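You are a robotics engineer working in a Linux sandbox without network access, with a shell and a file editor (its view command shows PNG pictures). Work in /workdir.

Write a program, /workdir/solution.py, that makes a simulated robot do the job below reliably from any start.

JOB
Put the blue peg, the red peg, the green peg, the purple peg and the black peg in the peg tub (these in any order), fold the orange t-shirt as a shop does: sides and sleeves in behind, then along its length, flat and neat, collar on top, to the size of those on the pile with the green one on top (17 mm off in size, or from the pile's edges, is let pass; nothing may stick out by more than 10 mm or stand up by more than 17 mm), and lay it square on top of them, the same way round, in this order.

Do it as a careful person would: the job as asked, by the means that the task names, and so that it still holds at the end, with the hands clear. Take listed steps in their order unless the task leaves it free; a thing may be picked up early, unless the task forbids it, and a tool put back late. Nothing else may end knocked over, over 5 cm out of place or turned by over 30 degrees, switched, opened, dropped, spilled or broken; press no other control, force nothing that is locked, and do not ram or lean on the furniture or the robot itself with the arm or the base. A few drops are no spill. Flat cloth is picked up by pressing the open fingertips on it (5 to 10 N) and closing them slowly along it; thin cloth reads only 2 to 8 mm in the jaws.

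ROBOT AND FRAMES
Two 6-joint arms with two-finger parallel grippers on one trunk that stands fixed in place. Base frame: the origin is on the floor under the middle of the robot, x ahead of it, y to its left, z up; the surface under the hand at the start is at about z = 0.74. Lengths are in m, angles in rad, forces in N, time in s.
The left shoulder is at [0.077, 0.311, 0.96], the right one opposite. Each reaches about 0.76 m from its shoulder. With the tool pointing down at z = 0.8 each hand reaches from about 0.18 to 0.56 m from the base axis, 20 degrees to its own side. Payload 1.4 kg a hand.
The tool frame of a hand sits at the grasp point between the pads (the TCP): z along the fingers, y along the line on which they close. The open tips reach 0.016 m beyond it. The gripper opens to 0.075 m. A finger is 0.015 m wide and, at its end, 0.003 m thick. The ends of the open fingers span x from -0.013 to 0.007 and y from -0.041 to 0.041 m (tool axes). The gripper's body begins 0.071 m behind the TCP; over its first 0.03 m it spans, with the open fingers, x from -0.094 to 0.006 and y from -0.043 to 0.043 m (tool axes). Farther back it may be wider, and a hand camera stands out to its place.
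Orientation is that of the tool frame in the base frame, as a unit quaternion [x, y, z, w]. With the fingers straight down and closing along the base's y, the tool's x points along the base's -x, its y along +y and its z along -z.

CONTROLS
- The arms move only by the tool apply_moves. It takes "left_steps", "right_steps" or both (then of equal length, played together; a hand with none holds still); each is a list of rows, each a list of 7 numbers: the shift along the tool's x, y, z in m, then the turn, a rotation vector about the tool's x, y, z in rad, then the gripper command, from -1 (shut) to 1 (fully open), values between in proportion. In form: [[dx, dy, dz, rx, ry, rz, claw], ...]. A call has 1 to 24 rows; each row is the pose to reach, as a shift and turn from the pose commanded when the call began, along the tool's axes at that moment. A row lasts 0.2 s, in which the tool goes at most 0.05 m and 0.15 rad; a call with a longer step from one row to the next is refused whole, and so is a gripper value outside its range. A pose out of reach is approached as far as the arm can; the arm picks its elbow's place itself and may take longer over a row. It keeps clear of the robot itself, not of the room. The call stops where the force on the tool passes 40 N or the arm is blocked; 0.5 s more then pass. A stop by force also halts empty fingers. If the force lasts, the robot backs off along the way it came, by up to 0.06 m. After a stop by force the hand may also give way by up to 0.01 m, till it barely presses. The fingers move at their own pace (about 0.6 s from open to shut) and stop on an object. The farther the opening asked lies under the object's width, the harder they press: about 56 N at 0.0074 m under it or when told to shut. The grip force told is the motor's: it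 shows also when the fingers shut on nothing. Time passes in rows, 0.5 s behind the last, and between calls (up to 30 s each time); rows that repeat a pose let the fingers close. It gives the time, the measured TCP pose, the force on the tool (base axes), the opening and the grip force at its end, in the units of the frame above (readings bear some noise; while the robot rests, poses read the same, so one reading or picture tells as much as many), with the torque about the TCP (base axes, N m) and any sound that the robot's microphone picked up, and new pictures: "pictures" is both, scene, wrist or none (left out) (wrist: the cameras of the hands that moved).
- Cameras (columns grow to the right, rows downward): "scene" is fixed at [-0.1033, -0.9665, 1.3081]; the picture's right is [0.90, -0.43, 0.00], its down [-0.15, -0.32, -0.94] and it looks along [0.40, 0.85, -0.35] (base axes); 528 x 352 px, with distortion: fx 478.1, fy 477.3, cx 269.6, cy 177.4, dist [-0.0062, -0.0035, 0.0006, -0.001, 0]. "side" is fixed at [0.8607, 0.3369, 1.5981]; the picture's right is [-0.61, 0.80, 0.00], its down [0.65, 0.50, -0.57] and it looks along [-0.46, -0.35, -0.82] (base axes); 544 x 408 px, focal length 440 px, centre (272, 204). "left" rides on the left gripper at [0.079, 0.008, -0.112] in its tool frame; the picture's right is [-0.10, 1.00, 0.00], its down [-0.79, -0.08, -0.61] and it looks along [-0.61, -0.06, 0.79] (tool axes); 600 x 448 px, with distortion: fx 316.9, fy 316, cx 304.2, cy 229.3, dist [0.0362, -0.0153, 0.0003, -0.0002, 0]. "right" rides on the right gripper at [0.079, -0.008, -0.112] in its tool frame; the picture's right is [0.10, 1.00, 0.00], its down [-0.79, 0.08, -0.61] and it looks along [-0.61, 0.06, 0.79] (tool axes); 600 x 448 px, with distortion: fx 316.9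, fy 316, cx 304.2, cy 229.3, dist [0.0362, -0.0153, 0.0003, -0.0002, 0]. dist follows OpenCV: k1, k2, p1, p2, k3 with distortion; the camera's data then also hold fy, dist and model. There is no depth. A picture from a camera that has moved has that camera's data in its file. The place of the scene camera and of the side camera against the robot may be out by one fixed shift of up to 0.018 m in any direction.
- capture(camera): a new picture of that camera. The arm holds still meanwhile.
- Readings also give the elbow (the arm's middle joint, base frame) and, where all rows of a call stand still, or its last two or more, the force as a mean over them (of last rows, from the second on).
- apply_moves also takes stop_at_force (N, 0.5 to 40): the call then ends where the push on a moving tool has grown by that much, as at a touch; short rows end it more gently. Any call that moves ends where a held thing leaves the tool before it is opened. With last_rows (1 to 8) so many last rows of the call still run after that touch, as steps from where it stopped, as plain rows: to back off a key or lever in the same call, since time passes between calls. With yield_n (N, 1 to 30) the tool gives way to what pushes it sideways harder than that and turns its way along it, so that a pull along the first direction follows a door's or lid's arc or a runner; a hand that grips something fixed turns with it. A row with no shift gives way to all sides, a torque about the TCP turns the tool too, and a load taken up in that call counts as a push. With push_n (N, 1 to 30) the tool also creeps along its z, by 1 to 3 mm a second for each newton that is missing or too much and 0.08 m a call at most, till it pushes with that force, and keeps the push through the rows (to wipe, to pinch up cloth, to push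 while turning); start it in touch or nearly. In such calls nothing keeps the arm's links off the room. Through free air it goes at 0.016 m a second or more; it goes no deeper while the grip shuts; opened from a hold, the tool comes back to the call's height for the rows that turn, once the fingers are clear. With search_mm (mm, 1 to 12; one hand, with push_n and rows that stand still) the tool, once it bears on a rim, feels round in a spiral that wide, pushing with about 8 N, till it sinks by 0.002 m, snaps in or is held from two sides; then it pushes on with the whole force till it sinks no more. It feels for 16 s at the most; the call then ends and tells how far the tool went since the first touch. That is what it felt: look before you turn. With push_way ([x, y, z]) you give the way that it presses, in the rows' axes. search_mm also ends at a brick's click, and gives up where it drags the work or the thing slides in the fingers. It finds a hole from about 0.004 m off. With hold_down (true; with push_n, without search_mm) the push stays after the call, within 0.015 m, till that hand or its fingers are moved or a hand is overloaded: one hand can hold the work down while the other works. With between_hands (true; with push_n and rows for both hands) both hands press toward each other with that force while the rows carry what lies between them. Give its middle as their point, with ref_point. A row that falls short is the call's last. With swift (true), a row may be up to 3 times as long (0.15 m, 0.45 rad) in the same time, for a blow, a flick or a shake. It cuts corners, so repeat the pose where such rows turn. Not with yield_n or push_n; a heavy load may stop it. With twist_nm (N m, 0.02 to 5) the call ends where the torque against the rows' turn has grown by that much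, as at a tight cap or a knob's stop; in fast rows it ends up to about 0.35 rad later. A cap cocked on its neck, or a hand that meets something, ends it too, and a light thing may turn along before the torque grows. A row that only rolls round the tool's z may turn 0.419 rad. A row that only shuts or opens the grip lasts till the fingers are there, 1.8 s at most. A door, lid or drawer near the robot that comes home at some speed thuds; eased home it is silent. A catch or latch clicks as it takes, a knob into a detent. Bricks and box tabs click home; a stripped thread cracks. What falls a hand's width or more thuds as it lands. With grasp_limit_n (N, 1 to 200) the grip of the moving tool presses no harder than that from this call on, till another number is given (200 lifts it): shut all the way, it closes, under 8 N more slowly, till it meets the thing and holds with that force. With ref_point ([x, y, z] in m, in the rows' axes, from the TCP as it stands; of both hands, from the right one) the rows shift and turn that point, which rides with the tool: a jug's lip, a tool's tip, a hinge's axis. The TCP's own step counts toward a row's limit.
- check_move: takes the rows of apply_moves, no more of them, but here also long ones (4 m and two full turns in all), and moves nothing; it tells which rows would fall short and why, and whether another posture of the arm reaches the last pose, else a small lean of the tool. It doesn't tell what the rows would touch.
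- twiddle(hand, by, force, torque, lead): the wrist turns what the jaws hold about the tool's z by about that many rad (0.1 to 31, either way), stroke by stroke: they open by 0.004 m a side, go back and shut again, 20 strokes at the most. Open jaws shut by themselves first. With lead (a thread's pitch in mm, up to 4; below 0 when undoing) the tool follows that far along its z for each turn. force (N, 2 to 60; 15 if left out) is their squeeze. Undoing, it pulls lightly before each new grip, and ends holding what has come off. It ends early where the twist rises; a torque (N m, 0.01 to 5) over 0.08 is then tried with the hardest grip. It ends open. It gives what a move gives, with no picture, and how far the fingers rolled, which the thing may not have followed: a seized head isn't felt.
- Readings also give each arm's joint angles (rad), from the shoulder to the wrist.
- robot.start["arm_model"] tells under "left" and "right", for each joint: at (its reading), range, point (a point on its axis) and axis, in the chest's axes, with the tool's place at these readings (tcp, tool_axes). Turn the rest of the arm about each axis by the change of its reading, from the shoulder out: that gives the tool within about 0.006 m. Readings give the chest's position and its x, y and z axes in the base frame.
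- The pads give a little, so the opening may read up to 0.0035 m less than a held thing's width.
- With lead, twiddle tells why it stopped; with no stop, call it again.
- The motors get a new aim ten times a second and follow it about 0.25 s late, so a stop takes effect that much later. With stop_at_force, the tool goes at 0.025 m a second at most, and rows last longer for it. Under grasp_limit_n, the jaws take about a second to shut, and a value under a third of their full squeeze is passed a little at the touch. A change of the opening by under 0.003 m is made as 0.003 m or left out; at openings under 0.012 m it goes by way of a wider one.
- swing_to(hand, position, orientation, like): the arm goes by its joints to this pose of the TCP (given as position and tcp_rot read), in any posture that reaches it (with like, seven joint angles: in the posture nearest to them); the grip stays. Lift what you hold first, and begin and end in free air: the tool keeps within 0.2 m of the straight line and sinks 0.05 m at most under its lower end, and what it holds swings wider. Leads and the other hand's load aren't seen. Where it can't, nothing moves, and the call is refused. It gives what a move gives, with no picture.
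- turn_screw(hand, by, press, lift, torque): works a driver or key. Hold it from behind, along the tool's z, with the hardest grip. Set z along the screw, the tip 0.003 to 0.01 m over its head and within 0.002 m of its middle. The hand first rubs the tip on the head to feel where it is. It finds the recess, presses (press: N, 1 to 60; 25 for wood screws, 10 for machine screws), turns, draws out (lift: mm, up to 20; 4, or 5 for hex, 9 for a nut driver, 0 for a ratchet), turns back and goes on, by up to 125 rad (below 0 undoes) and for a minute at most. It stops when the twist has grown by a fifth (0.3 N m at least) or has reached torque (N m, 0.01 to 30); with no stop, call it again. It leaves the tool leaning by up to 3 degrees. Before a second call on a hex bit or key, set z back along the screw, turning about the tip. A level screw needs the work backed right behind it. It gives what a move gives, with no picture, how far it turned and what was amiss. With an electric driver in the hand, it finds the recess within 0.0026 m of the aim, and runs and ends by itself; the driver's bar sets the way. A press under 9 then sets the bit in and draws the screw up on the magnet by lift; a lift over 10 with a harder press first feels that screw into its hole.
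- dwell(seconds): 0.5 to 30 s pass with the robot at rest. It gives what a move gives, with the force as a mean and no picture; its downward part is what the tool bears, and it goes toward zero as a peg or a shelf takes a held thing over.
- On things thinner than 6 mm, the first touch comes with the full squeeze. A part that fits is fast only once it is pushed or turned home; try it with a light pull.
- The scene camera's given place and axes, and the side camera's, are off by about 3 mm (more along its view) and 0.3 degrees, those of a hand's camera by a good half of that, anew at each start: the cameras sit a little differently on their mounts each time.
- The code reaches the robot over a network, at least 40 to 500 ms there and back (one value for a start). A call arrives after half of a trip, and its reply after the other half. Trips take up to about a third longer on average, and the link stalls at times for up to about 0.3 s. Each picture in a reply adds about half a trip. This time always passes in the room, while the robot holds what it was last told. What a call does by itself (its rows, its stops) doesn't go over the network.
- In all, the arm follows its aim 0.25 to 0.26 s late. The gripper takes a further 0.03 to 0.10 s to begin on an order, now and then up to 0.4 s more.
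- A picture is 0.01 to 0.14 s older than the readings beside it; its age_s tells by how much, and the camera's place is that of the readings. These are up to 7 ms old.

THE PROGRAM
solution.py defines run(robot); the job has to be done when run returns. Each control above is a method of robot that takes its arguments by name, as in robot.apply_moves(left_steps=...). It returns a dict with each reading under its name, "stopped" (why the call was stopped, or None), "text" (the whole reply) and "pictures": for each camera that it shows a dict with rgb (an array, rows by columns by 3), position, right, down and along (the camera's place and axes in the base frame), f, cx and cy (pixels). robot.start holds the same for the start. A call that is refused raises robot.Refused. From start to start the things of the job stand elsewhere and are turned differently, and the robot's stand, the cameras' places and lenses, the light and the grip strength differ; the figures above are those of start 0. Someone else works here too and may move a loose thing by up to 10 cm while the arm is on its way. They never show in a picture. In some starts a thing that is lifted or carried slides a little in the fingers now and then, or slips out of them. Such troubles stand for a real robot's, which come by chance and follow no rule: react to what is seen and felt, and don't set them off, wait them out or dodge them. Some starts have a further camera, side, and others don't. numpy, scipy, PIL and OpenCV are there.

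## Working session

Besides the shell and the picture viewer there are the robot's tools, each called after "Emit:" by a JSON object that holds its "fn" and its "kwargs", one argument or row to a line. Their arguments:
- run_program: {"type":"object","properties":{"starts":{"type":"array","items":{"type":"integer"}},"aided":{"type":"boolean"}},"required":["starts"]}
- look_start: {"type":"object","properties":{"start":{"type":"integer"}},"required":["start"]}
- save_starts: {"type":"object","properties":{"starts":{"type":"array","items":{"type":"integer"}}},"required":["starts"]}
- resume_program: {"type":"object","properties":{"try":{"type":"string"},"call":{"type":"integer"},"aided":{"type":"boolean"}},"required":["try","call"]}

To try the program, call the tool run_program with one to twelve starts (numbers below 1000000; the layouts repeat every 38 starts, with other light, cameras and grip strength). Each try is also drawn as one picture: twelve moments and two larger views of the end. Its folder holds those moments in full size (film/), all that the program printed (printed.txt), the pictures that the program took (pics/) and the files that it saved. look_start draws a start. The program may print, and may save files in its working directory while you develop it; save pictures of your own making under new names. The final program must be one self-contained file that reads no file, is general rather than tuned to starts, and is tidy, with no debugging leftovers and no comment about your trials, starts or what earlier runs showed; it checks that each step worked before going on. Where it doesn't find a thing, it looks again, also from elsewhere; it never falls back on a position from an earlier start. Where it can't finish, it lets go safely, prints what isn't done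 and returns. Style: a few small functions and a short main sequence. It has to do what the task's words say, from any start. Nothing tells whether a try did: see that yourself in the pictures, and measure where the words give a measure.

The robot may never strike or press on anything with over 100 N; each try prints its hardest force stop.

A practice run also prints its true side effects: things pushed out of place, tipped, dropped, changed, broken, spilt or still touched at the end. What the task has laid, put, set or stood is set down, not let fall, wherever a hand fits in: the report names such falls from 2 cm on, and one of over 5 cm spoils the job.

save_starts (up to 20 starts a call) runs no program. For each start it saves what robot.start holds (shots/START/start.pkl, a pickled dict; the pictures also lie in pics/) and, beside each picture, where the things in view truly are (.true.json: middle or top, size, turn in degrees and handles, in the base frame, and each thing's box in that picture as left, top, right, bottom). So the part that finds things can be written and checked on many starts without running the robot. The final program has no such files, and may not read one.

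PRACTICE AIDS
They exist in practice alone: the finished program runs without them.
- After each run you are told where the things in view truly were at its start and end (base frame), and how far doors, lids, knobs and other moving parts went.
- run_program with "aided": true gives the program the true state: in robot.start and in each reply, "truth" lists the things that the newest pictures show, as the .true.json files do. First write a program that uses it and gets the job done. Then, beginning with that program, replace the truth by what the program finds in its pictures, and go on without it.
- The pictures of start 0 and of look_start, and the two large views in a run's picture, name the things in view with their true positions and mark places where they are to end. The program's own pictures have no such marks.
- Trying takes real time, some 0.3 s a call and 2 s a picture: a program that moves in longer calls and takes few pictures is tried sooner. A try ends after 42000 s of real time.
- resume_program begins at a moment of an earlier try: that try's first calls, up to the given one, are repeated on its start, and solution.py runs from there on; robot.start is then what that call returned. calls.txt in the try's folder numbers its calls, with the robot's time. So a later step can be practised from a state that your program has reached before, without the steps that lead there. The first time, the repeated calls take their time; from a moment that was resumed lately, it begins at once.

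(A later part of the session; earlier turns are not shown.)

```bash
cd /workdir; ls; wc -l src/*.py; cat src/a_arm.py
```

```text
build.sh
dev
old
pics
runs
shots
solution.py
src
start0
  331 src/a_arm.py
  269 src/b_see.py
  568 src/c_cloth.py
  170 src/c_pegs.py
   23 src/d_main.py
 1361 total
from contextlib import suppress
from functools import cached_property
from itertools import product, takewhile

import cv2
import numpy as np
from scipy.optimize import least_squares
from scipy.spatial import cKDTree
from scipy.spatial.transform import Rotation

rad = np.radians
UP = np.array([0.0, 0.0, 1.0])
TABLE = 0.74
TRAVEL = 0.85                                   # fingertips at this height clear everything on the table
OPEN = 0.075
TIP = np.array([-0.003, 0.0, 0.016])            # middle of the fingertips, from the TCP
EYE = np.array([0.082, 0.0, -0.128])            # hand camera, from the fingertips
WRIST = np.array([-0.041, 0.0, -0.1823])        # where the last two axes meet, from the fingertips
HAND = np.array([EYE, [0.045, 0, -0.14], WRIST, [0, 0.055, -0.1], [0, -0.055, -0.1], [-0.08, 0.04, -0.1], [-0.08, -0.04, -0.1]])
BULK = np.array([0.028, 0.015, 0.045, 0.018, 0.018, 0.018, 0.018])     # radii of balls round the hand's points
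LINKS = 0.264, 0.2522, 0.0739                   # upper arm, forearm and wrist
CROOK = 0.2402                                  # the elbow's reading when the arm is straight
JOINTS = [0, 1, 3, 4, 5, 6]                     # the readings that belong to real joints
DEAD_BAND = rad([0.3, 1.25, 1.05, 1.25, 0.75, 1.05])   # how far friction makes each joint trail
STIFFNESS = np.array([80.0, 80.0, 80.0, 10.0, 10.0, 10.0])


class Failed(Exception):
    """A step that cannot be finished."""


# ---------------------------------------------------------------- geometry

def rot(v):
    return cv2.Rodrigues(np.asarray(v, float))[0]


def rotvec(R):
    return Rotation.from_matrix(R).as_rotvec()


def heading(a):
    return np.array([np.cos(a), np.sin(a), 0.0])


def angle(v):
    return np.arctan2(v[1], v[0])


def wrap(a, period=2 * np.pi):
    return (a + period / 2) % period - period / 2


def at(p, z):
    return np.array([p[0], p[1], z])


def blend(R0, R1, share):
    return R0 @ rot(share * rotvec(R0.T @ R1))


def pointing(yaw, tilt=0.0, side=0.0, spin=0.0):
    """Fingers down, closing across the heading yaw. Tilt swings the tips along it, side to its left,
    and spin turns the hand to the left about its fingers."""
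    return rot(yaw * UP) @ rot([side, 0, 0]) @ rot([0, -tilt, 0]) @ rot(spin * UP) @ np.diag([-1.0, 1.0, -1.0])


def placed(pose, points, z=TABLE):
    """Points given in the frame of a pose (x, y, yaw), in the base frame."""
    points = np.asarray(points, float)
    return at(pose, z) + points[..., :1] * heading(pose[2]) + points[..., 1:2] * heading(pose[2] + np.pi / 2)


def local(pose, points):
    """Base points in the frame of a pose: along its heading, and to the left of it."""
    d = np.asarray(points)[..., :2] - np.asarray(pose[:2])
    return np.stack([d @ heading(pose[2])[:2], d @ heading(pose[2] + np.pi / 2)[:2]], -1)


def box_distance(points, pose, size, top):
    """How far points are from a box that stands on the table."""
    beyond = np.c_[np.abs(local(pose, points)) - np.asarray(size) / 2, points[:, 2] - top]
    return np.linalg.norm(np.maximum(beyond, 0), axis=1)


# ---------------------------------------------------------------- arms

class Arm:
    """Kinematics and planning of one arm. Poses are those of the fingertips; planned steps wait in a queue."""

    def __init__(self, start, name, obstacles):
        model, chest = start["arm_model"][name], np.array(start["chest position"])
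        self.name, self.side, self.obstacles = name, 1 if name == "left" else -1, obstacles
        self.home = np.array(model["at"])[JOINTS]
        self.limits = np.array(model["range"])[JOINTS]
        self.limits[2] = 0.3, 2.9
        self.points = np.array(model["point"])[JOINTS] + chest
        self.axes = np.array(model["axis"])[JOINTS]
        self.axes /= np.linalg.norm(self.axes, axis=1, keepdims=True)
        self.tcp = np.array(model["tcp"]) + chest
        self.frame = Rotation.from_matrix(np.array(model["tool_axes"]).T).as_matrix()
        self.errors, self.shift = np.zeros(15), np.zeros(3)
        self.usual = self.solve(at(self.points[0] + [0.36, 0, 0], TABLE), pointing(0))
        self.white = table_colour(start["pictures"][name]["rgb"])
        self.read(start)
        self.sync()
        self.gap = OPEN

    def read(self, reply):
        self.q = np.array(reply[self.name + "_joint angles"])[JOINTS]
        self.opening = reply[self.name + "_opening"]
        self.reading = (np.array(reply[self.name + "_position"]),
                        Rotation.from_quat(reply[self.name + "_tcp_rot"]).as_matrix())

    def sync(self):
        """Plans on from where the arm is."""
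        self.command, self.aim, self.wanted = self.reading, self.q, self.q
        self.trail, self.bias, self.queue = np.zeros(6), np.zeros(6), []

    def correct(self, errors):
        """Takes joint offsets (6), the camera's mount (6) and the fingertips' error in the usual posture (3)."""
        self.errors = errors
        self.shift = self.chain(self.usual)[0] - self.chain(self.usual + errors[:6])[0] + errors[12:]

    def chain(self, q):
        """Fingertip position and orientation as the robot reckons them, and how each joint raises the tips."""
        R, t, points, axes = np.eye(3), np.zeros(3), np.empty((6, 3)), np.empty((6, 3))
        for j in range(6):
            points[j], axes[j] = R @ self.points[j] + t, R @ self.axes[j]
            turn = rot(self.axes[j] * (q[j] - self.home[j]))
            t = t + R @ (self.points[j] - turn @ self.points[j])
            R = R @ turn
        tip = R @ (self.tcp + self.frame @ TIP) + t
        return tip, R @ self.frame, axes[:, 0] * (tip - points)[:, 1] - axes[:, 1] * (tip - points)[:, 0]

    def corrected(self, q):
        tip, R, _ = self.chain(q + self.errors[:6])
        return tip + self.shift, R

    def pose(self):
        return self.corrected(self.q)

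    def goal(self):
        return self.corrected(self.aim)

    def bearing(self, p):
        return angle(np.asarray(p)[:2] - self.points[0, :2])

    def span(self, p):
        return np.linalg.norm(np.asarray(p)[:2] - self.points[0, :2])

    def solve(self, p, R, margin=0.03):
        """Joint angles for a pose, or None if it is out of reach."""
        wrist, (upper, fore, last) = p - self.shift + R @ WRIST, LINKS
        waist = self.bearing(wrist)
        R = rot(-waist * UP) @ R
        pitch, sway = np.arctan2(R[0, 2], R[2, 2]) % (2 * np.pi), -np.arcsin(R[1, 2])
        out = self.span(wrist) - self.span(self.points[1]) - last * np.sin(pitch)
        up = wrist[2] - self.points[1, 2] - last * np.cos(pitch)
        elbow = np.arccos(np.clip((out ** 2 + up ** 2 - upper ** 2 - fore ** 2) / (2 * upper * fore), -1, 1))
        shoulder = np.arctan2(out, up) - np.arctan2(fore * np.sin(elbow), upper + fore * np.cos(elbow))
        roll = angle((rot([0, pitch, 0]) @ rot([sway, 0, 0])).T @ R[:, 0])
        waist, sway, roll = np.sign(self.axes[0, 2]) * np.array([waist, sway, roll])
        q = np.array([waist, shoulder, elbow + CROOK, pitch - shoulder - elbow - CROOK, sway + np.pi / 2, roll]) - self.errors[:6]
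        inside = (q > self.limits[:, 0] + margin) & (q < self.limits[:, 1] - margin)
        return q if inside.all() and elbow > 4 * margin else None

    def clear(self, p, R):
        """Whether the hand's body and camera keep off the table, the trunk and the known things."""
        balls = p + HAND @ R.T
        gaps = [box_distance(balls, *box) for box in self.obstacles.values()]
        return (np.min([balls[:, 2] - TABLE, *gaps], 0) > BULK).all()

    def reaches(self, p, R):
        return self.solve(p, R, margin=0.08) is not None and self.clear(p, R)

    def step(self, p, R, gap=None, press=0.0):
        """Plans one step; at either end of its reach the hand leans as it needs."""
        for lean in rad(sorted(range(30, -31, -2), key=abs)):
            q = self.solve(p, rot(lean * heading(self.bearing(p) - np.pi / 2)) @ R, margin=0.05)
            if q is not None:
                self.aim = q
                return self.stay(1, gap, press)
        raise Failed(f"the place {np.round(p, 2)} is out of the {self.name} arm's reach")

    def stay(self, count=1, gap=None, press=0.0):
        self.gap = self.gap if gap is None else gap
        self.queue += [(self.aim, self.gap, press)] * count
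        return self

    def line(self, p, R=None, gap=None, press=0.0, pace=0.03):
        """Plans a straight line from the last planned pose."""
        p0, R0 = self.goal()
        turn = rotvec(R0.T @ (R0 if R is None else R))
        count = int(max(np.linalg.norm(p - p0) / pace, np.linalg.norm(turn) / 0.11) - 0.01) + 1
        for s in np.arange(1, count + 1) / count:
            self.step(p0 + s * (p - p0), R0 @ rot(s * turn), gap, press)
        return self

    def swing(self, p, R, gap=None, pace=0.04):
        """Plans a way through joint space that neither sags nor comes near the trunk."""
        q0, q1, p0 = self.aim, self.solve(p, R), self.goal()[0]
        if q1 is None:
            return self.step(p, R)
        self.bias = np.zeros(6)
        count = int(max(np.linalg.norm(p - p0), np.abs(q1 - q0).max() * 0.3) / pace) + 1
        for s in np.arange(1, count) / count:
            self.aim = q0 + s * (q1 - q0)
            tip, frame = self.goal()
            tip[2] = max(tip[2], p0[2] + s * (p[2] - p0[2]))
            places = [tip + out * heading(self.bearing(tip)) for out in np.arange(0, 0.15, 0.005)]
            places = [c for c in places if self.clear(c, frame)][:1]
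            if places and self.solve(places[0], frame) is not None:
                self.aim = self.solve(places[0], frame)
            self.stay(1, gap)
        return self.step(p, R, gap)

    def above(self, p, R):
        """A place over p at travelling height, drawn back or out as far as the arm needs."""
        places = [at(p, max(p[2], TRAVEL)) + out * heading(self.bearing(p)) for out in sorted(np.arange(-0.1, 0.1, 0.01), key=abs)]
        return next((c for c in places if self.reaches(c, R)), p)

    def trim(self):
        """Changes the joints' lead so that those that came to rest off their aim go on to it, or back."""
        error, lead = self.aim - self.q, DEAD_BAND * self.trail + self.bias
        pull = self.aim + lead - self.q
        off = np.abs(error) > rad([0.1, 0.15, 0.15, 0.3, 0.3, 0.6])
        lead = np.where(off, np.where(error * pull > 0, lead + error, -0.6 * pull), lead)
        self.trail = np.where(off, np.sign(error), self.trail)
        self.bias = np.clip(lead - DEAD_BAND * self.trail, -rad(2), rad(2))
        return self.stay()

    def order(self, q, gap, press):
        """The TCP command for a step; it leads the joints by their friction and adds the wanted downward push."""
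        self.trail = np.clip(self.trail + (q - self.wanted) / rad(0.25), -1, 1)
        self.wanted = q
        lead = DEAD_BAND * self.trail + self.bias - press * self.chain(q)[2] / STIFFNESS
        tip, R, _ = self.chain(np.clip(q + lead, self.limits[:, 0] + 0.005, self.limits[:, 1] - 0.005))
        return tip - R @ TIP, R, 2 * gap / OPEN - 1


class Rig:
    """Both arms and their cameras."""

    def __init__(self, robot):
        self.robot = robot
        self.obstacles = {"trunk": ((0, 0, 0), (0.33, 1.02), 0.85), "shoulders": ((0, 0, 0), (0.24, 0.9), 1.05)}
        self.left, self.right = self.arms = [Arm(robot.start, name, self.obstacles) for name in ("left", "right")]

    def read(self, reply):
        for arm in self.arms:
            arm.read(reply)
        return reply

    def rows(self, arms):
        """Empties the arms' queues into rows of commands, one for each arm, that are short enough to play."""
        rows = [[(*arm.command, None) for arm in arms]]
        for i in range(max(len(arm.queue) for arm in arms)):
            pairs = [(last, arm.order(*arm.queue[min(i, len(arm.queue) - 1)])) for arm, last in zip(arms, rows[-1])]
            count = 1 + int(max(max(np.linalg.norm(b[0] - a[0]) / 0.049, np.linalg.norm(rotvec(a[1].T @ b[1])) / 0.148)
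                                for a, b in pairs))
            for s in np.arange(1, count + 1) / count:
                rows.append([(a[0] + s * (b[0] - a[0]), blend(a[1], b[1], s), b[2]) for a, b in pairs])
        for arm in arms:
            arm.queue = []
        return rows[1:]

    def play(self):
        """Plays what is planned for both arms together; tells whether it ran to its end."""
        arms = [arm for arm in self.arms if arm.queue]
        rows = self.rows(arms) if arms else []
        while rows:
            part, rows, call = rows[:24], rows[24:], {}
            for k, arm in enumerate(arms):
                p0, R0 = arm.command
                call[arm.name + "_steps"] = [[*(R0.T @ (p - p0)).tolist(), *rotvec(R0.T @ R).tolist(), float(claw)]
                                             for p, R, claw in (row[k] for row in part)]
                arm.command = part[-1][k][:2]
            reply = self.read(self.robot.apply_moves(**call))
            if reply["stopped"] or "out of reach" in reply["text"]:
                self.anchor(self.arms if reply["stopped"] else arms, reply)
                return False
        return True

    def anchor(self, arms, reply):
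        """After a move that fell short, makes the pose that was reached the commanded one."""
        for arm in arms:
            arm.sync()
        for arm in arms:
            with suppress(self.robot.Refused):
                self.read(self.robot.swing_to(hand=arm.name, position=reply[arm.name + "_position"],
                                              orientation=reply[arm.name + "_tcp_rot"], like=reply[arm.name + "_joint angles"]))

    def settle(self, *arms, within=0.002):
        """Plays the plan and works off what friction has left of the way, with the hands in free air."""
        done = self.play()
        for _ in range(3):
            for arm in arms:
                if done and np.linalg.norm(arm.pose()[0] - arm.goal()[0]) > within:
                    arm.trim()
            done = done and self.play()
        return done

    def go(self, arm, p, R, gap=None):
        """Takes the hand to a pose by a way that clears the things on the table."""
        if arm.goal()[0][2] < TRAVEL - 0.01:
            arm.line(arm.above(*arm.goal()), pace=0.04)
        arm.swing(arm.above(p, R), R, gap)
        if p[2] < TRAVEL:
            arm.line(p)
        return self.play() and np.linalg.norm(arm.pose()[0] - p) < 0.03

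    def park(self, arm):
        place = np.array([0.28, 0.3 if arm is self.left else -0.42, 1.0])
        if np.linalg.norm(arm.goal()[0] - place) > 0.01:
            self.go(arm, place, pointing(0, rad(5)), OPEN)

    def look(self, arm):
        return Picture(self.robot.capture(camera=arm.name)["pictures"][arm.name], arm)

    def overlook(self, arm, target, height, yaw, gap=None):
        """A picture of a place from as straight above as the arm can, the picture's down about along yaw."""
        out = arm.bearing(target)
        ways = product(np.arange(-0.2, 0.5, 0.025), (0, 0.3, 0.6), height * np.array([1, 0.94, 0.88, 0.8]))
        for back, share, high in sorted(ways, key=lambda w: abs(w[0]) + 0.2 * w[1] - 2.5 * w[2]):
            R = rot(-np.arctan2(back, high) * heading(out + np.pi / 2)) @ pointing(yaw + share * wrap(out - yaw), rad(-22))
            p = at(target, TABLE + high) - back * heading(out) - R @ EYE
            if arm.reaches(p, R):
                self.go(arm, p, R, gap)
                break
        return self.look(arm)
```

```bash
cd /workdir; cat src/b_see.py
```

```text
# ---------------------------------------------------------------- seeing

def table_colour(rgb, known=None):
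    """The colour of the bright plain surfaces in a picture, or the known one if it shows few of them."""
    pixels = rgb[::3, ::3].reshape(-1, 3).astype(np.float32) + 1
    plain = pixels[(pixels.min(1) > 0.66 * pixels.max(1)) & (pixels.mean(1) > (60 if known is None else 0.6 * known.mean()))]
    if known is not None and len(plain) < 0.1 * len(pixels):
        return known
    return np.median(plain[plain.sum(1) > 0.85 * np.percentile(plain.sum(1), 90)], 0)


class Picture:
    """A picture of a hand camera. Its place follows the arm's calibration."""

    def __init__(self, data, arm):
        self.arm, self.q = arm, arm.q
        self.colour = cv2.GaussianBlur(data["rgb"].astype(np.float32), (0, 0), 0.8) / table_colour(data["rgb"], arm.white)
        self.K = np.array([[data["f"], 0, data["cx"]], [0, data.get("fy", data["f"]), data["cy"]], [0, 0, 1.0]])
        self.dist = np.array(data.get("dist", np.zeros(5)), float)
        tip, R = arm.chain(self.q)[:2]
        self.mount = R.T @ (data["position"] - tip), R.T @ np.array([data["right"], data["down"], data["along"]]).T

    def place(self):
        tip, R = self.arm.corrected(self.q)[:2]
        return tip + R @ (self.mount[0] + self.arm.errors[6:9]), R @ rot(self.arm.errors[9:12]) @ self.mount[1]

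    def rays(self, pixels):
        if not len(pixels):
            return np.zeros((0, 3))
        flat = cv2.undistortPoints(np.asarray(pixels, float).reshape(-1, 1, 2), self.K, self.dist)[:, 0]
        rays = np.c_[flat, np.ones(len(flat))]
        return rays / np.linalg.norm(rays, axis=1, keepdims=True)

    def ground(self, pixels, z):
        """Where the pixels' rays meet the height z."""
        c, R = self.place()
        d = self.rays(pixels) @ R.T
        return c + d * ((z - c[2]) / np.minimum(d[:, 2], -1e-3))[:, None]

    def sample(self, image, points):
        """An image's values at a grid of base points; NaN where these are not seen."""
        c, R = self.place()
        seen = (points - c) @ R
        flat = seen[..., :2] / np.maximum(seen[..., 2:], 1e-4)
        r2 = np.minimum((flat ** 2).sum(-1, keepdims=True), 3)
        xy = flat * (1 + self.dist[0] * r2 + self.dist[1] * r2 ** 2) * self.K.diagonal()[:2] + self.K[:2, 2]
        xy = np.clip(xy, -9, 2000).astype(np.float32)
        return cv2.remap(np.where(self.hidden, np.nan, image).astype(np.float32), xy[..., 0], xy[..., 1],
                         cv2.INTER_LINEAR, borderValue=np.nan)

    @cached_property
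    def dark(self):
        _, saturation, value = self.hsv
        return (value < 0.2) | ((value < 0.38) & (saturation < 0.45))

    @cached_property
    def hidden(self):
        """The robot's own dark parts, with what they mirror between them, and the picture's border."""
        labels = cv2.connectedComponents(self.dark.astype(np.uint8))[1]
        own = np.isin(labels, labels[-1][labels[-1] > 0]).astype(np.uint8)
        own = cv2.morphologyEx(own, cv2.MORPH_CLOSE, np.ones((1, 85)))
        own[[0, -1]] = own[:, [0, -1]] = 1
        return cv2.dilate(own, np.ones((7, 7))) > 0

    @cached_property
    def hsv(self):
        return np.moveaxis(cv2.cvtColor(self.colour, cv2.COLOR_RGB2HSV), -1, 0)

    def mask(self, name):
        hue, saturation, value = self.hsv
        if name == "black":
            found = self.dark & (saturation < 0.6) & ~self.hidden
        else:
            middle, reach, least = HUES[name]
            found = (np.abs(wrap(hue - middle, 360)) < reach) & (saturation > least) & (saturation * value > 0.09)
        return cv2.morphologyEx(found.astype(np.uint8), cv2.MORPH_OPEN, np.ones((3, 3)))

    def blobs(self, name, least=100):
        """For each patch of a colour, the pixels of its outline that are seen steeply and not hidden."""
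        found, across = [], np.arange(-4, 5.01, 0.5)
        for c in cv2.findContours(self.mask(name), cv2.RETR_EXTERNAL, cv2.CHAIN_APPROX_NONE)[0]:
            if cv2.contourArea(c) < least:
                continue
            t = (np.roll(c, -3, 0) - np.roll(c, 3, 0))[:, 0]
            keep = ~self.hidden[c[:, 0, 1], c[:, 0, 0]] & t.any(1)
            keep &= (self.rays(c[:, 0]) @ self.place()[1].T)[:, 2] < -0.4
            if keep.sum() < 12:
                continue
            c, n = c[keep, 0], (np.c_[-t[:, 1], t[:, 0]] / np.linalg.norm(t + 1e-6, axis=1, keepdims=True))[keep]
            xy = (c[:, None] + n[:, None] * across[:, None]).astype(np.float32)
            v = cv2.remap(self.colour, xy[..., 0], xy[..., 1], cv2.INTER_LINEAR, borderMode=cv2.BORDER_REPLICATE)
            if name != "black":
                v = v - v.mean(2, keepdims=True)
            step = v[:, :1] - v[:, -1:]
            share = np.clip(((v - v[:, -1:]) * step).sum(2) / ((step ** 2).sum(2) + 1e-6), 0, 1)
            found.append(c + n * (across[0] - 0.25 + 0.5 * share.sum(1, keepdims=True)))
        return found

    @cached_property
    def cloth(self):
        """The outline of the orange shirt, as pixels."""
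        return np.vstack([np.zeros((0, 2))] + self.blobs("orange", 1500))


HUES = {"orange": (23, 11, 0.5), "yellow": (52, 14, 0.5), "green": (135, 45, 0.2),
        "red": (355, 14, 0.5), "blue": (215, 28, 0.4), "purple": (280, 32, 0.3)}


CORNERS = np.array([[0.5, 0.5], [0.5, -0.5], [-0.5, -0.5], [-0.5, 0.5]])
PEG, TUB, RIM = np.array([0.076, 0.022]), np.array([0.123, 0.123]), TABLE + 0.06


def hull(pixels):
    """Those of an outline's pixels that lie on its convex hull."""
    return pixels[nearest_side(pixels, cv2.convexHull(pixels.astype(np.float32))[:, 0])[1] < 1.5]


def fit_box(pic, pixels, heights, size=None):
    """Pose (x, y, yaw along its length) and size of a box that fills an outline between some heights."""
    layers = np.array([pic.ground(pixels, z)[:, :2] for z in heights])
    (x, y), sides, turn = cv2.minAreaRect((layers.mean(0) * 1000).astype(np.float32))
    guess = np.array([x / 1000, y / 1000, rad(turn + 90 * (sides[0] < sides[1])), max(sides) / 1000, min(sides) / 1000])

    def misfit(v):
        return (np.abs(local(v, layers)) - (v[3:] if size is None else np.array(size)) / 2).max(2).min(0)

    best = guess
    for scale in (0.006, 0.0015):
        best = least_squares(lambda v: np.r_[misfit(v), (v - guess) * [0.05, 0.05, 0, 0.05, 0.05]], best, loss="cauchy", f_scale=scale,
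                             x_scale=[1, 1, 10, 1, 1]).x
    return best[:3], best[3:], np.median(np.abs(misfit(best)))


# The shirt's outline as it lies open: distance from the hem, and from the middle line.
HALF = np.array([[0.0, 0.166], [0.267, 0.166], [0.2505, 0.2045], [0.3444, 0.2615], [0.4028, 0.1653],
                 [0.4424, 0.0674], [0.4536, 0.0543], [0.4428, 0.0311], [0.439, 0.0]])
OUTLINE = np.vstack([HALF, HALF[-2::-1] * [1, -1]])
CLOTH = TABLE + 0.002


def match_shirt(pics):
    """The rough pose (middle of the hem, heading to the collar) of the open shirt, and how well it fits."""
    cell = 0.005
    grid = np.stack(np.meshgrid(np.arange(-0.1, 1.2, cell), np.arange(-1.0, 0.6, cell), [CLOTH], indexing="ij"), -1)[:, :, 0]
    seen = np.sign(np.nansum([p.sample(2.0 * p.mask("orange") - 1, grid) for p in pics], 0)).astype(np.float32)
    best = 0, None
    for yaw in rad(np.arange(-40, 41, 4)):
        inside = np.zeros((160, 160), np.uint8)
        cv2.fillPoly(inside, [np.int32(placed((0.2, 0.4, yaw), OUTLINE)[:, 1::-1] / cell)], 1)
        template = 2.0 * inside - cv2.dilate(inside, np.ones((17, 17)))
        _, score, _, (col, row) = cv2.minMaxLoc(cv2.matchTemplate(seen, template.astype(np.float32), cv2.TM_CCORR))
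        if score / np.abs(template).sum() > best[0]:
            best = score / np.abs(template).sum(), np.r_[grid[row, col, :2] + [0.2, 0.4], yaw]
    return best[::-1]


def nearest_side(points, polygon):
    """For each point, the index of the nearest side of a polygon and the distance to it."""
    d = np.roll(polygon, -1, 0) - polygon
    t = np.clip(((points[:, None] - polygon) * d).sum(2) / (d * d).sum(1), 0, 1)
    gap = np.linalg.norm(points[:, None] - polygon - t[..., None] * d, axis=2)
    return gap.argmin(1), gap.min(1)


def calibrate(arm, pics, shirt):
    """Fits an arm's errors and the open shirt's pose to the outlines in that arm's pictures."""
    spread = np.r_[rad([1.0, 0.8, 1.3, 2.5, 2.0, 2.5]), [0.002] * 3, rad([0.3] * 3), [0.003] * 3]

    def misfit(x, views):
        arm.correct(x[3:])
        corners, out = placed(x[:3], OUTLINE, CLOTH), []
        for pic, rays, sides in views:
            c, R = pic.place()
            n = np.cross(corners - c, np.roll(corners, -1, 0) - c)
            out.append(pic.K[0, 0] * ((n / np.linalg.norm(n, axis=1, keepdims=True))[sides] * (rays @ R.T)).sum(1))
        return np.concatenate(out)

    def cost(x, views, scale):
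        e = misfit(x, views)
        return np.r_[0.3 * e / (1 + (e / scale) ** 2) ** 0.3, (x[:3] - shirt) / 0.1, x[3:] / spread]

    x = np.r_[shirt, arm.errors]
    for scale in (20, 8, 3, 1.5, 1.5):
        views = []
        for pic in pics:
            points = local(x[:3], pic.ground(pic.cloth[::6], CLOTH))
            sides, gap = nearest_side(points, OUTLINE)
            views.append((pic, pic.rays(pic.cloth[::6][gap < 0.06]), sides[gap < 0.06]))
        if sum(len(v[1]) for v in views) < 30:
            raise Failed("too little of the shirt is seen")
        x = least_squares(cost, x, args=(views, scale), x_scale=0.01, max_nfev=6).x
    return x[:3], np.median(np.abs(misfit(x, views)))


def align(known, points, pose, step=0.04):
    """The pose near a guess at which a known part of the shirt's outline lies on the seen points."""
    if min(len(known), len(points)) < 30:
        raise Failed("too little of the shirt is seen")
    tree, middle = cKDTree(points[:, :2]), known.mean(0)
    known, best = known[::len(known) // 200 + 1] - middle, np.r_[placed(pose, middle)[:2], pose[2]]
    moves = np.array(list(product((0, -1, 1, -2, 2), repeat=3))) * [1, 1, 2.5]
    while step > 0.0005:
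        best = min(best + step * moves, key=lambda x: np.minimum(tree.query(placed(x, known)[:, :2])[0], step + 0.006).mean())
        step /= 2
    return np.r_[placed(best, -middle)[:2], best[2]]


def frame_round(points, yaw):
    """The pose of the box with a given heading that encloses an outline, and the box's size."""
    low, high = np.percentile(local((0, 0, yaw), points), [1, 99], axis=0)
    return np.r_[placed((0, 0, yaw), (low + high) / 2)[:2], yaw], high - low


def median(values):
    if len(values) < 3:
        raise Failed("an edge of the shirt is not where it should be")
    return np.median(values)


def edge_at(outline, u, side):
    """How far from the middle line an outline lies on one side, about u along it."""
    v = side * outline[np.abs(outline[:, 0] - u) < 0.025, 1]
    return median(v[v > 0.04])


def table_edge(pic, shirt):
    """The x up to which the table is seen to go on in front of the hem."""
    x = shirt[0] - np.arange(0.015, 0.2, 0.002)
    grid = np.stack(np.meshgrid(x, shirt[1] + np.arange(-0.08, 0.08, 0.005), [TABLE]), -1)[:, :, 0]
    light = np.nan_to_num(pic.sample(pic.colour.mean(2), grid))
    ends = np.abs(light[:, 4:] - light[:, :-4]) > 0.07 * light[:, :-4]
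    ends[:, -1] = True
    return np.median(x[ends.argmax(1)[light[:, 0] > 0]]) if light[:, 0].any() else x[0]


def see_pile(pic):
    """Pose (middle, heading to the collar) of the green shirt, or None; its print lies away from the collar."""
    for pixels in sorted(pic.blobs("green", 1500), key=len, reverse=True):
        pose, size, error = fit_box(pic, pixels, TABLE + np.array([0.028, 0.036]))
        spots = np.stack(np.meshgrid(np.linspace(-0.4, 0.4, 60) * size[0], np.linspace(-0.35, 0.35, 30) * size[1]), -1)
        printed = pic.sample(pic.colour[..., 0] > 0.6, placed(pose, spots, TABLE + 0.04)) > 0.5
        if np.abs(size - [0.207, 0.176]).max() < 0.022 and error < 0.004 and printed.any():
            return frame_round(pic.ground(pixels, TABLE + 0.032), wrap(pose[2] + np.pi * (spots[printed, 0].mean() > 0)))[0]
    return None


def see_peg(pic, colour):
    """Pose (middle, heading along it) of a peg that lies on the table, or None."""
    found = []
    for pixels in pic.blobs(colour, 120):
        if np.ptp(pic.ground(pixels, TABLE), axis=0).max() < 0.13:
            pose, size, error = fit_box(pic, hull(pixels), TABLE + np.array([0.002, 0.008, 0.015]))
            around = pic.sample(pic.hsv[2], placed(pose, CORNERS[None] * (PEG + 0.03)))
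            if (np.abs(size - PEG) < [0.016, 0.011]).all() and pose[0] > 0.13 and (around > 0.4).sum() > 1 + (colour == "black"):
                found.append((np.abs(size - PEG).sum() + error, pose))
    return min(found, key=lambda f: f[0])[1] if found else None


def see_tub(pic):
    """Pose of the yellow tub, or None."""
    patches = [b for b in pic.blobs("yellow", 300) if np.ptp(pic.ground(b, RIM), axis=0).max() > 0.04]
    if patches:
        pixels = np.vstack(patches)[::2]
        pose, _, error = fit_box(pic, pixels, np.linspace(TABLE + 0.004, RIM, 7), TUB)
        if error < 0.003 and np.ptp(local(pose, pic.ground(pixels, RIM)), axis=0).min() > 0.09:
            return pose
    return None
```

```bash
cd /workdir; cat src/c_pegs.py; cat src/d_main.py; cat dev/harness.py; cat dev/x11.py; cat build.sh
```

```text
# ---------------------------------------------------------------- finding the things

def find_shirt(rig):
    """The pose of the open shirt; its outline also serves to calibrate both arms."""
    pics = []
    for place, yaw in (((0.42, -0.25), 90), ((0.45, -0.25), -70), ((0.45, 0.0), 70), ((0.55, -0.5), -90)):
        pics.append(rig.overlook(rig.right, place, 0.4, rad(yaw)))
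        shirt, score = match_shirt(pics)
        if score > 0.55 and len(pics) > 1:
            break
    if score < 0.45:
        raise Failed("the orange t-shirt was not found")
    rig.obstacles["beyond the table"] = (0.5, shirt[1] + 1.22, 0), (2.0, 1.0), 2.0
    views = {rig.right: ((0.0, -0.12, 0.3, -80), (0.32, -0.22, 0.23, -10), (0.36, 0.15, 0.28, 30), (0.03, 0.12, 0.24, 50)),
             rig.left: ((0.22, 0.05, 0.4, -90), (0.03, 0.14, 0.23, -60), (0.32, 0.2, 0.24, -40), (0.25, 0.15, 0.35, 20),
                        (0.03, 0.1, 0.3, -130))}
    for arm in (rig.right, rig.left):
        pics = [pic for pic in pics if pic.arm is arm]
        pics += [rig.overlook(arm, placed(shirt, (u, v)), height, rad(yaw)) for u, v, height, yaw in views[arm]]
        fitted, error = calibrate(arm, pics, shirt)
        note(rig, "found", arm.name, fitted, "err", error, "offs", np.degrees(arm.errors[:6]), arm.errors[6:9], arm.errors[12:])
        shirt = fitted if arm is rig.right else shirt
        rig.park(arm)
    return shirt


def search(rig, arm, name, see, places):
    """Looks over one place after another, and then again from another side, till a thing is seen."""
    for yaw, place in product((90, -30), places):
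        found = see(rig.overlook(arm, place, 0.4, rad(yaw) * np.sign(arm.bearing(place) + 0.3)))
        if found is not None:
            return found
    raise Failed(f"the {name} was not found")


# ---------------------------------------------------------------- the pegs

COLOURS = ["blue", "red", "green", "purple", "black"]
SLOTS = [(-0.02, 0), (0.02, 0), (-0.015, 1), (0.015, 1), (0.0, 2)]      # off the tub's middle, and the layer
LEFT = [(0.08, 0.35), (0.3, 0.36), (0.08, 0.5), (0.08, 0.15), (0.33, 0.52), (0.33, 0.15)]     # places to search, from the hem


def cheapest(options, fits, what):
    """The cheapest of some (cost, position, orientation) that fits."""
    for _, p, R in sorted(options, key=lambda o: o[0]):
        if fits(p, R):
            return p, R
    raise Failed(f"{what} is out of reach")


def mouth(p, R):
    """The place over the tub's rim from which the hand goes down to p."""
    return at(p, RIM + 0.02) - 0.008 * at(R[:, 2], 0)


def tub_pose(arm, tub, slot, axis=None):
    """The hand's pose for setting a peg, whose axis in the hand is given, down in a slot of the tub."""
    fingers = np.array([[x, y * (0.016 + 0.28 * s), -s] for s in np.arange(0, 0.09, 0.01) for x in (0.009, -0.01 - 0.9 * s) for y in (-1, 1)])
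    options, out = [], arm.bearing(tub)
    for turn, tilt in product(rad(np.arange(-40, 41, 10)), rad(np.arange(0, 56, 5))):
        R = pointing(out + turn, tilt)
        slant = 0.0 if axis is None else abs(R[2] @ axis)
        ends = np.outer([-1, 1], R[:, 0] * PEG[0] / 2 / np.linalg.norm(R[:2, 0]))
        for along, share, lift in product((0, 0.007, 0.014), (1, 0.7), (0, 0.008, 0.016, 0.03)):
            p = placed((*tub[:2], out + turn), (along, share * slot[0]), TABLE + 0.009 + 0.015 * slot[1] + slant * PEG[0] / 2 + lift)
            low = p + fingers @ R.T
            room = 0.058 - np.abs(local(tub, np.vstack([low[low[:, 2] < RIM], p + ends, mouth(p, R) + ends]))).max()
            if room > 0.003:
                options.append((lift + 0.03 * slant + 0.01 * abs(tilt - 0.3) + 0.005 * abs(turn) + 0.02 * (1 - share)
                                + 3 * max(0.013 - room, 0), p, R))
    return cheapest(options, lambda p, R: arm.reaches(p, R) and arm.reaches(mouth(p, R), R), "the tub")


def peg_pose(arm, peg, tilt):
    """The hand's pose for taking a peg across its width, with about the given tilt."""
    options = [(abs(t - tilt) + 2 * abs(side) + 0.1 * abs(wrap(yaw - arm.bearing(peg))), at(peg, TABLE + 0.006 + 0.005 * abs(t)), pointing(yaw, t, side))
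               for yaw, t, side in product((peg[2], peg[2] + np.pi), rad(np.arange(-35, 41, 5)), rad(np.arange(-30, 31, 10)))]
    return cheapest(options, lambda p, R: arm.reaches(p, R) and arm.reaches(p + 0.024 * UP, R), "a peg")


def take_peg(rig, arm, colour, peg, tilt):
    """Takes a peg after a close look; gives its axis in the hand, or None if it is not held."""
    for _ in range(3):
        R = peg_pose(arm, peg, tilt)[1]
        before, peg = peg, see_peg(rig.overlook(arm, peg, 0.235, angle(-R[:, 0])), colour)
        note(rig, colour, before, peg)
        if peg is None:
            return None
        if np.linalg.norm(peg[:2] - before[:2]) < 0.02:
            break
    p, R = peg_pose(arm, peg, tilt)
    rig.go(arm, p + 0.024 * UP, R, 0.046)
    rig.settle(arm, within=0.003)
    arm.line(p, pace=0.008).stay().stay(4, gap=0.0)
    rig.play()
    note(rig, "grip", arm=arm)
    arm.line(arm.goal()[0] + 0.025 * UP).line(arm.above(*arm.goal()))
    rig.play()
    return R.T @ heading(peg[2]) if 0.01 < arm.opening < 0.03 else None


def see_tub_again(rig, arm, tub, places):
    """The tub's pose from close by."""
    for _ in range(3):
        before, tub = tub, see_tub(rig.overlook(arm, tub, 0.27, arm.bearing(tub)))
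        note(rig, "tub", before, tub, arm=arm)
        if tub is None:
            tub = search(rig, arm, "peg tub", see_tub, [before, *places])
        rig.obstacles["tub"] = tub, TUB, RIM
        if np.linalg.norm(tub[:2] - before[:2]) < 0.025:
            break
    return tub


def put_peg(rig, arm, slot, axis, places):
    """Sets the held peg down in the tub; tells whether it stayed in the hand till then."""
    for attempt in range(3):
        tub = see_tub_again(rig, arm, rig.obstacles["tub"][0], places)
        p, R = tub_pose(arm, tub, (slot[0] / (1 + attempt), slot[1]), axis)
        if arm.opening < 0.01:
            return False
        arm.swing(arm.above(p, R), R).line(mouth(p, R))
        if rig.settle(arm, within=0.003):
            arm.line(p, pace=0.012).stay()
            rig.play()
        note(rig, "down", p, arm=arm)
        held, inside = arm.opening > 0.01, np.linalg.norm(arm.pose()[0] - p) < 0.022 + 0.008 * attempt
        if inside:
            arm.stay(3, gap=max(arm.opening, 0.015) + 0.009)
        arm.line(mouth(p, R), R, pace=0.02).line(arm.above(p, R))
        rig.play()
        if inside:
            return held
    raise Failed("a peg could not be lowered into the tub")


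def clear_pegs(rig, shirt):
    """Puts every peg that lies on the table in the tub."""
    arm, places = rig.left, placed(shirt, LEFT)
    rig.obstacles["tub"] = search(rig, arm, "peg tub", see_tub, places[1:]), TUB, RIM
    left, known, tries = set(COLOURS), {}, dict.fromkeys(COLOURS, 0)

    def see_pegs(pic):
        eye = pic.place()[0]
        for colour, peg in ((colour, see_peg(pic, colour)) for colour in COLOURS):
            if peg is not None:
                sight = at(peg, TABLE) + np.outer([0, 0.02, 0.04], eye - at(peg, TABLE)) / (eye[2] - TABLE)
                if box_distance(sight, *rig.obstacles["tub"]).min() > 0.003:
                    known[colour] = peg
        return known or None

    while left:
        if not known:
            search(rig, arm, " and the ".join(f"{colour} peg" for colour in left), see_pegs, places)
        left |= set(known)
        tub, slot = rig.obstacles["tub"][0], SLOTS[-len(left)]
        colour = min(known, key=lambda c: (tries[c], np.linalg.norm(known[c][:2] - tub[:2])))
        tries[colour] += 1
        if tries[colour] > 5:
            raise Failed(f"not in the tub: {', '.join(left)}")
        axis = take_peg(rig, arm, colour, known.pop(colour), np.arccos(-tub_pose(arm, tub, slot)[1][2, 2]) / tries[colour])
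        if axis is not None and put_peg(rig, arm, slot, axis, places):
            left.remove(colour)
        arm.gap = OPEN
        if not left:
            see_pegs(rig.overlook(arm, tub, 0.4, -np.pi / 2))
            left = set(known)
    rig.park(arm)


# ---------------------------------------------------------------- the job

def run(robot):
    rig = Rig(robot)
    to_do = ["put the pegs in the tub", "fold the t-shirt", "lay it square on the pile"]
    try:
        rig.park(rig.left)
        shirt = find_shirt(rig)
        clear_pegs(rig, shirt)
        to_do.pop(0)
        packet, edge = fold_shirt(rig, shirt)
        save(rig, "packet", packet=packet, edge=edge)
        to_do.pop(0)
        stack(rig, packet, edge)
    except (Failed, robot.Refused) as reason:
        note(rig, "NOT DONE", to_do, reason)
        print(f"Not done: {'; '.join(to_do)} ({reason}).")
    with suppress(Failed, robot.Refused):
        put_down(rig)
        for arm in rig.arms:
            rig.park(arm)


# ---------------------------------------------------------------- development harness
import os, pickle, time, traceback
np.set_printoptions(precision=4, suppress=True, linewidth=200)
T0 = time.time()
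def say(*a):
    with open('dev.txt', 'a') as f:
        print('[%5.1f|%4.0f]' % (Spy.t, time.time() - T0), *[round(float(x), 4) if isinstance(x, (float, np.floating)) else x for x in a], file=f)
class Spy:
    t = 0.0
    def __init__(s, robot):
        Spy.me = s; s.r = robot; s.start = robot.start; s.Refused = robot.Refused; s.n = 0; s.log = []; s.truth = robot.start.get('truth'); s.last = robot.start
    def __getattr__(s, name):
        f = getattr(s.r, name)
        def call(**kw):
            r = f(**kw); s.n += 1
            Spy.t = r.get('t', Spy.t); s.truth = r.get('truth', s.truth)
            if 'left_opening' in r: s.last = r
            if r.get('stopped'): say('STOPPED', s.n, r['stopped'][:90])
            elif 'out of reach' in r.get('text', ''): say('SHORT', s.n, r['text'].split('as the arm can:')[-1].split('\n')[0][:100])
            s.log.append((name, dict(kw), {k: v for k, v in r.items() if k != 'pictures'}))
            return r
        return call
def start_no():
    import re
    m = re.search(r'start(\d+)', os.getcwd()); return int(m.group(1)) if m else 0
SNAP = [0]
def ortho(pic, z=0.745, x=(0.12, 0.84), y=(-0.9, 0.15), res=0.0015):
    X, Y = np.meshgrid(np.arange(x[1], x[0], -res), np.arange(y[1], y[0], -res), indexing='ij')
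    G = np.stack([X, Y, np.full(X.shape, z)], -1)
    return np.nan_to_num(np.dstack([pic.sample(pic.colour[..., k], G) for k in (2, 1, 0)]) * 215).clip(0, 255).astype(np.uint8)
def keep(im, tag):
    SNAP[0] += 1; cv2.imwrite('s%02d_%s.jpg' % (SNAP[0], tag), im, [1, 93])
def note(rig, tag, *a, arm=None, snap=False, pics=(), truth=None):
    r = Spy.me
    for t in (r.truth or []) if truth else []:
        if truth + ' t-shirt' in t['name']: a += ('TRUE', t['centre'][:2], t.get('yaw', ''))
    if arm:
        p, R = arm.pose(); g, G = arm.goal(); h = arm.name
        a += ('err', ((p - g) * 1000).round(1), 'tilt %.0f' % np.degrees(np.arccos(-R[2, 2])), 'Fz', r.last[h + '_contact_force'][2], 'open', arm.opening, 'grip', r.last[h + '_gripper_force'])
    if pics and r.truth:
        a += tuple('top %.3f' % t['top_z'] for t in r.truth if 'orange' in t['name'])
    say('#%d' % r.n, tag, *a)
    if snap: keep(r.capture(camera=arm.name)['pictures'][arm.name]['rgb'][..., ::-1], tag)
    for p in pics: keep((p.colour[..., ::-1] * 215).clip(0, 255).astype(np.uint8), tag)
def run(robot):
    spy = Spy(robot)
    try:
        experiment(spy)
    except Exception:
        say([l for l in traceback.format_exc().split('\n') if l.startswith('Failed')], traceback.format_exc()[-700:]); print(traceback.format_exc()[-200:])
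    finally:
        pickle.dump((robot.start, spy.log), open('log.pkl', 'wb'))
def save(rig, tag, **kw):
    """State for a later resume."""
    arms = {a.name: {k: v for k, v in a.__dict__.items() if k != 'obstacles'} for a in rig.arms}
    pickle.dump((rig.robot.n, arms, rig.obstacles, kw), open(tag + '.pkl', 'wb')); say('saved', tag, 'call', rig.robot.n)
def restore(robot, run, tag):
    n, arms, obstacles, kw = pickle.load(open('/workdir/runs/%s/%s.pkl' % (run, tag), 'rb'))
    rig = Rig.__new__(Rig); rig.robot, rig.obstacles, rig.arms = robot, obstacles, []
    for name in ('left', 'right'):
        a = Arm.__new__(Arm); a.__dict__.update(arms[name]); a.obstacles = obstacles; rig.arms.append(a)
    rig.left, rig.right = rig.arms; robot.n = n
    robot.last = [r for _, _, r in pickle.load(open('/workdir/runs/%s/log.pkl' % run, 'rb'))[1][:n] if 'left_opening' in r][-1]
    return rig, kw

def experiment(robot):
    say(time.ctime())
    job(robot)
    say('FINISHED')
# dev build: sh build.sh x11
(cat src/a_arm.py src/b_see.py src/c_pegs.py src/c_cloth.py; sed 's/^def run(/def job(/' src/d_main.py; cat dev/harness.py dev/$1.py) > solution.py
```

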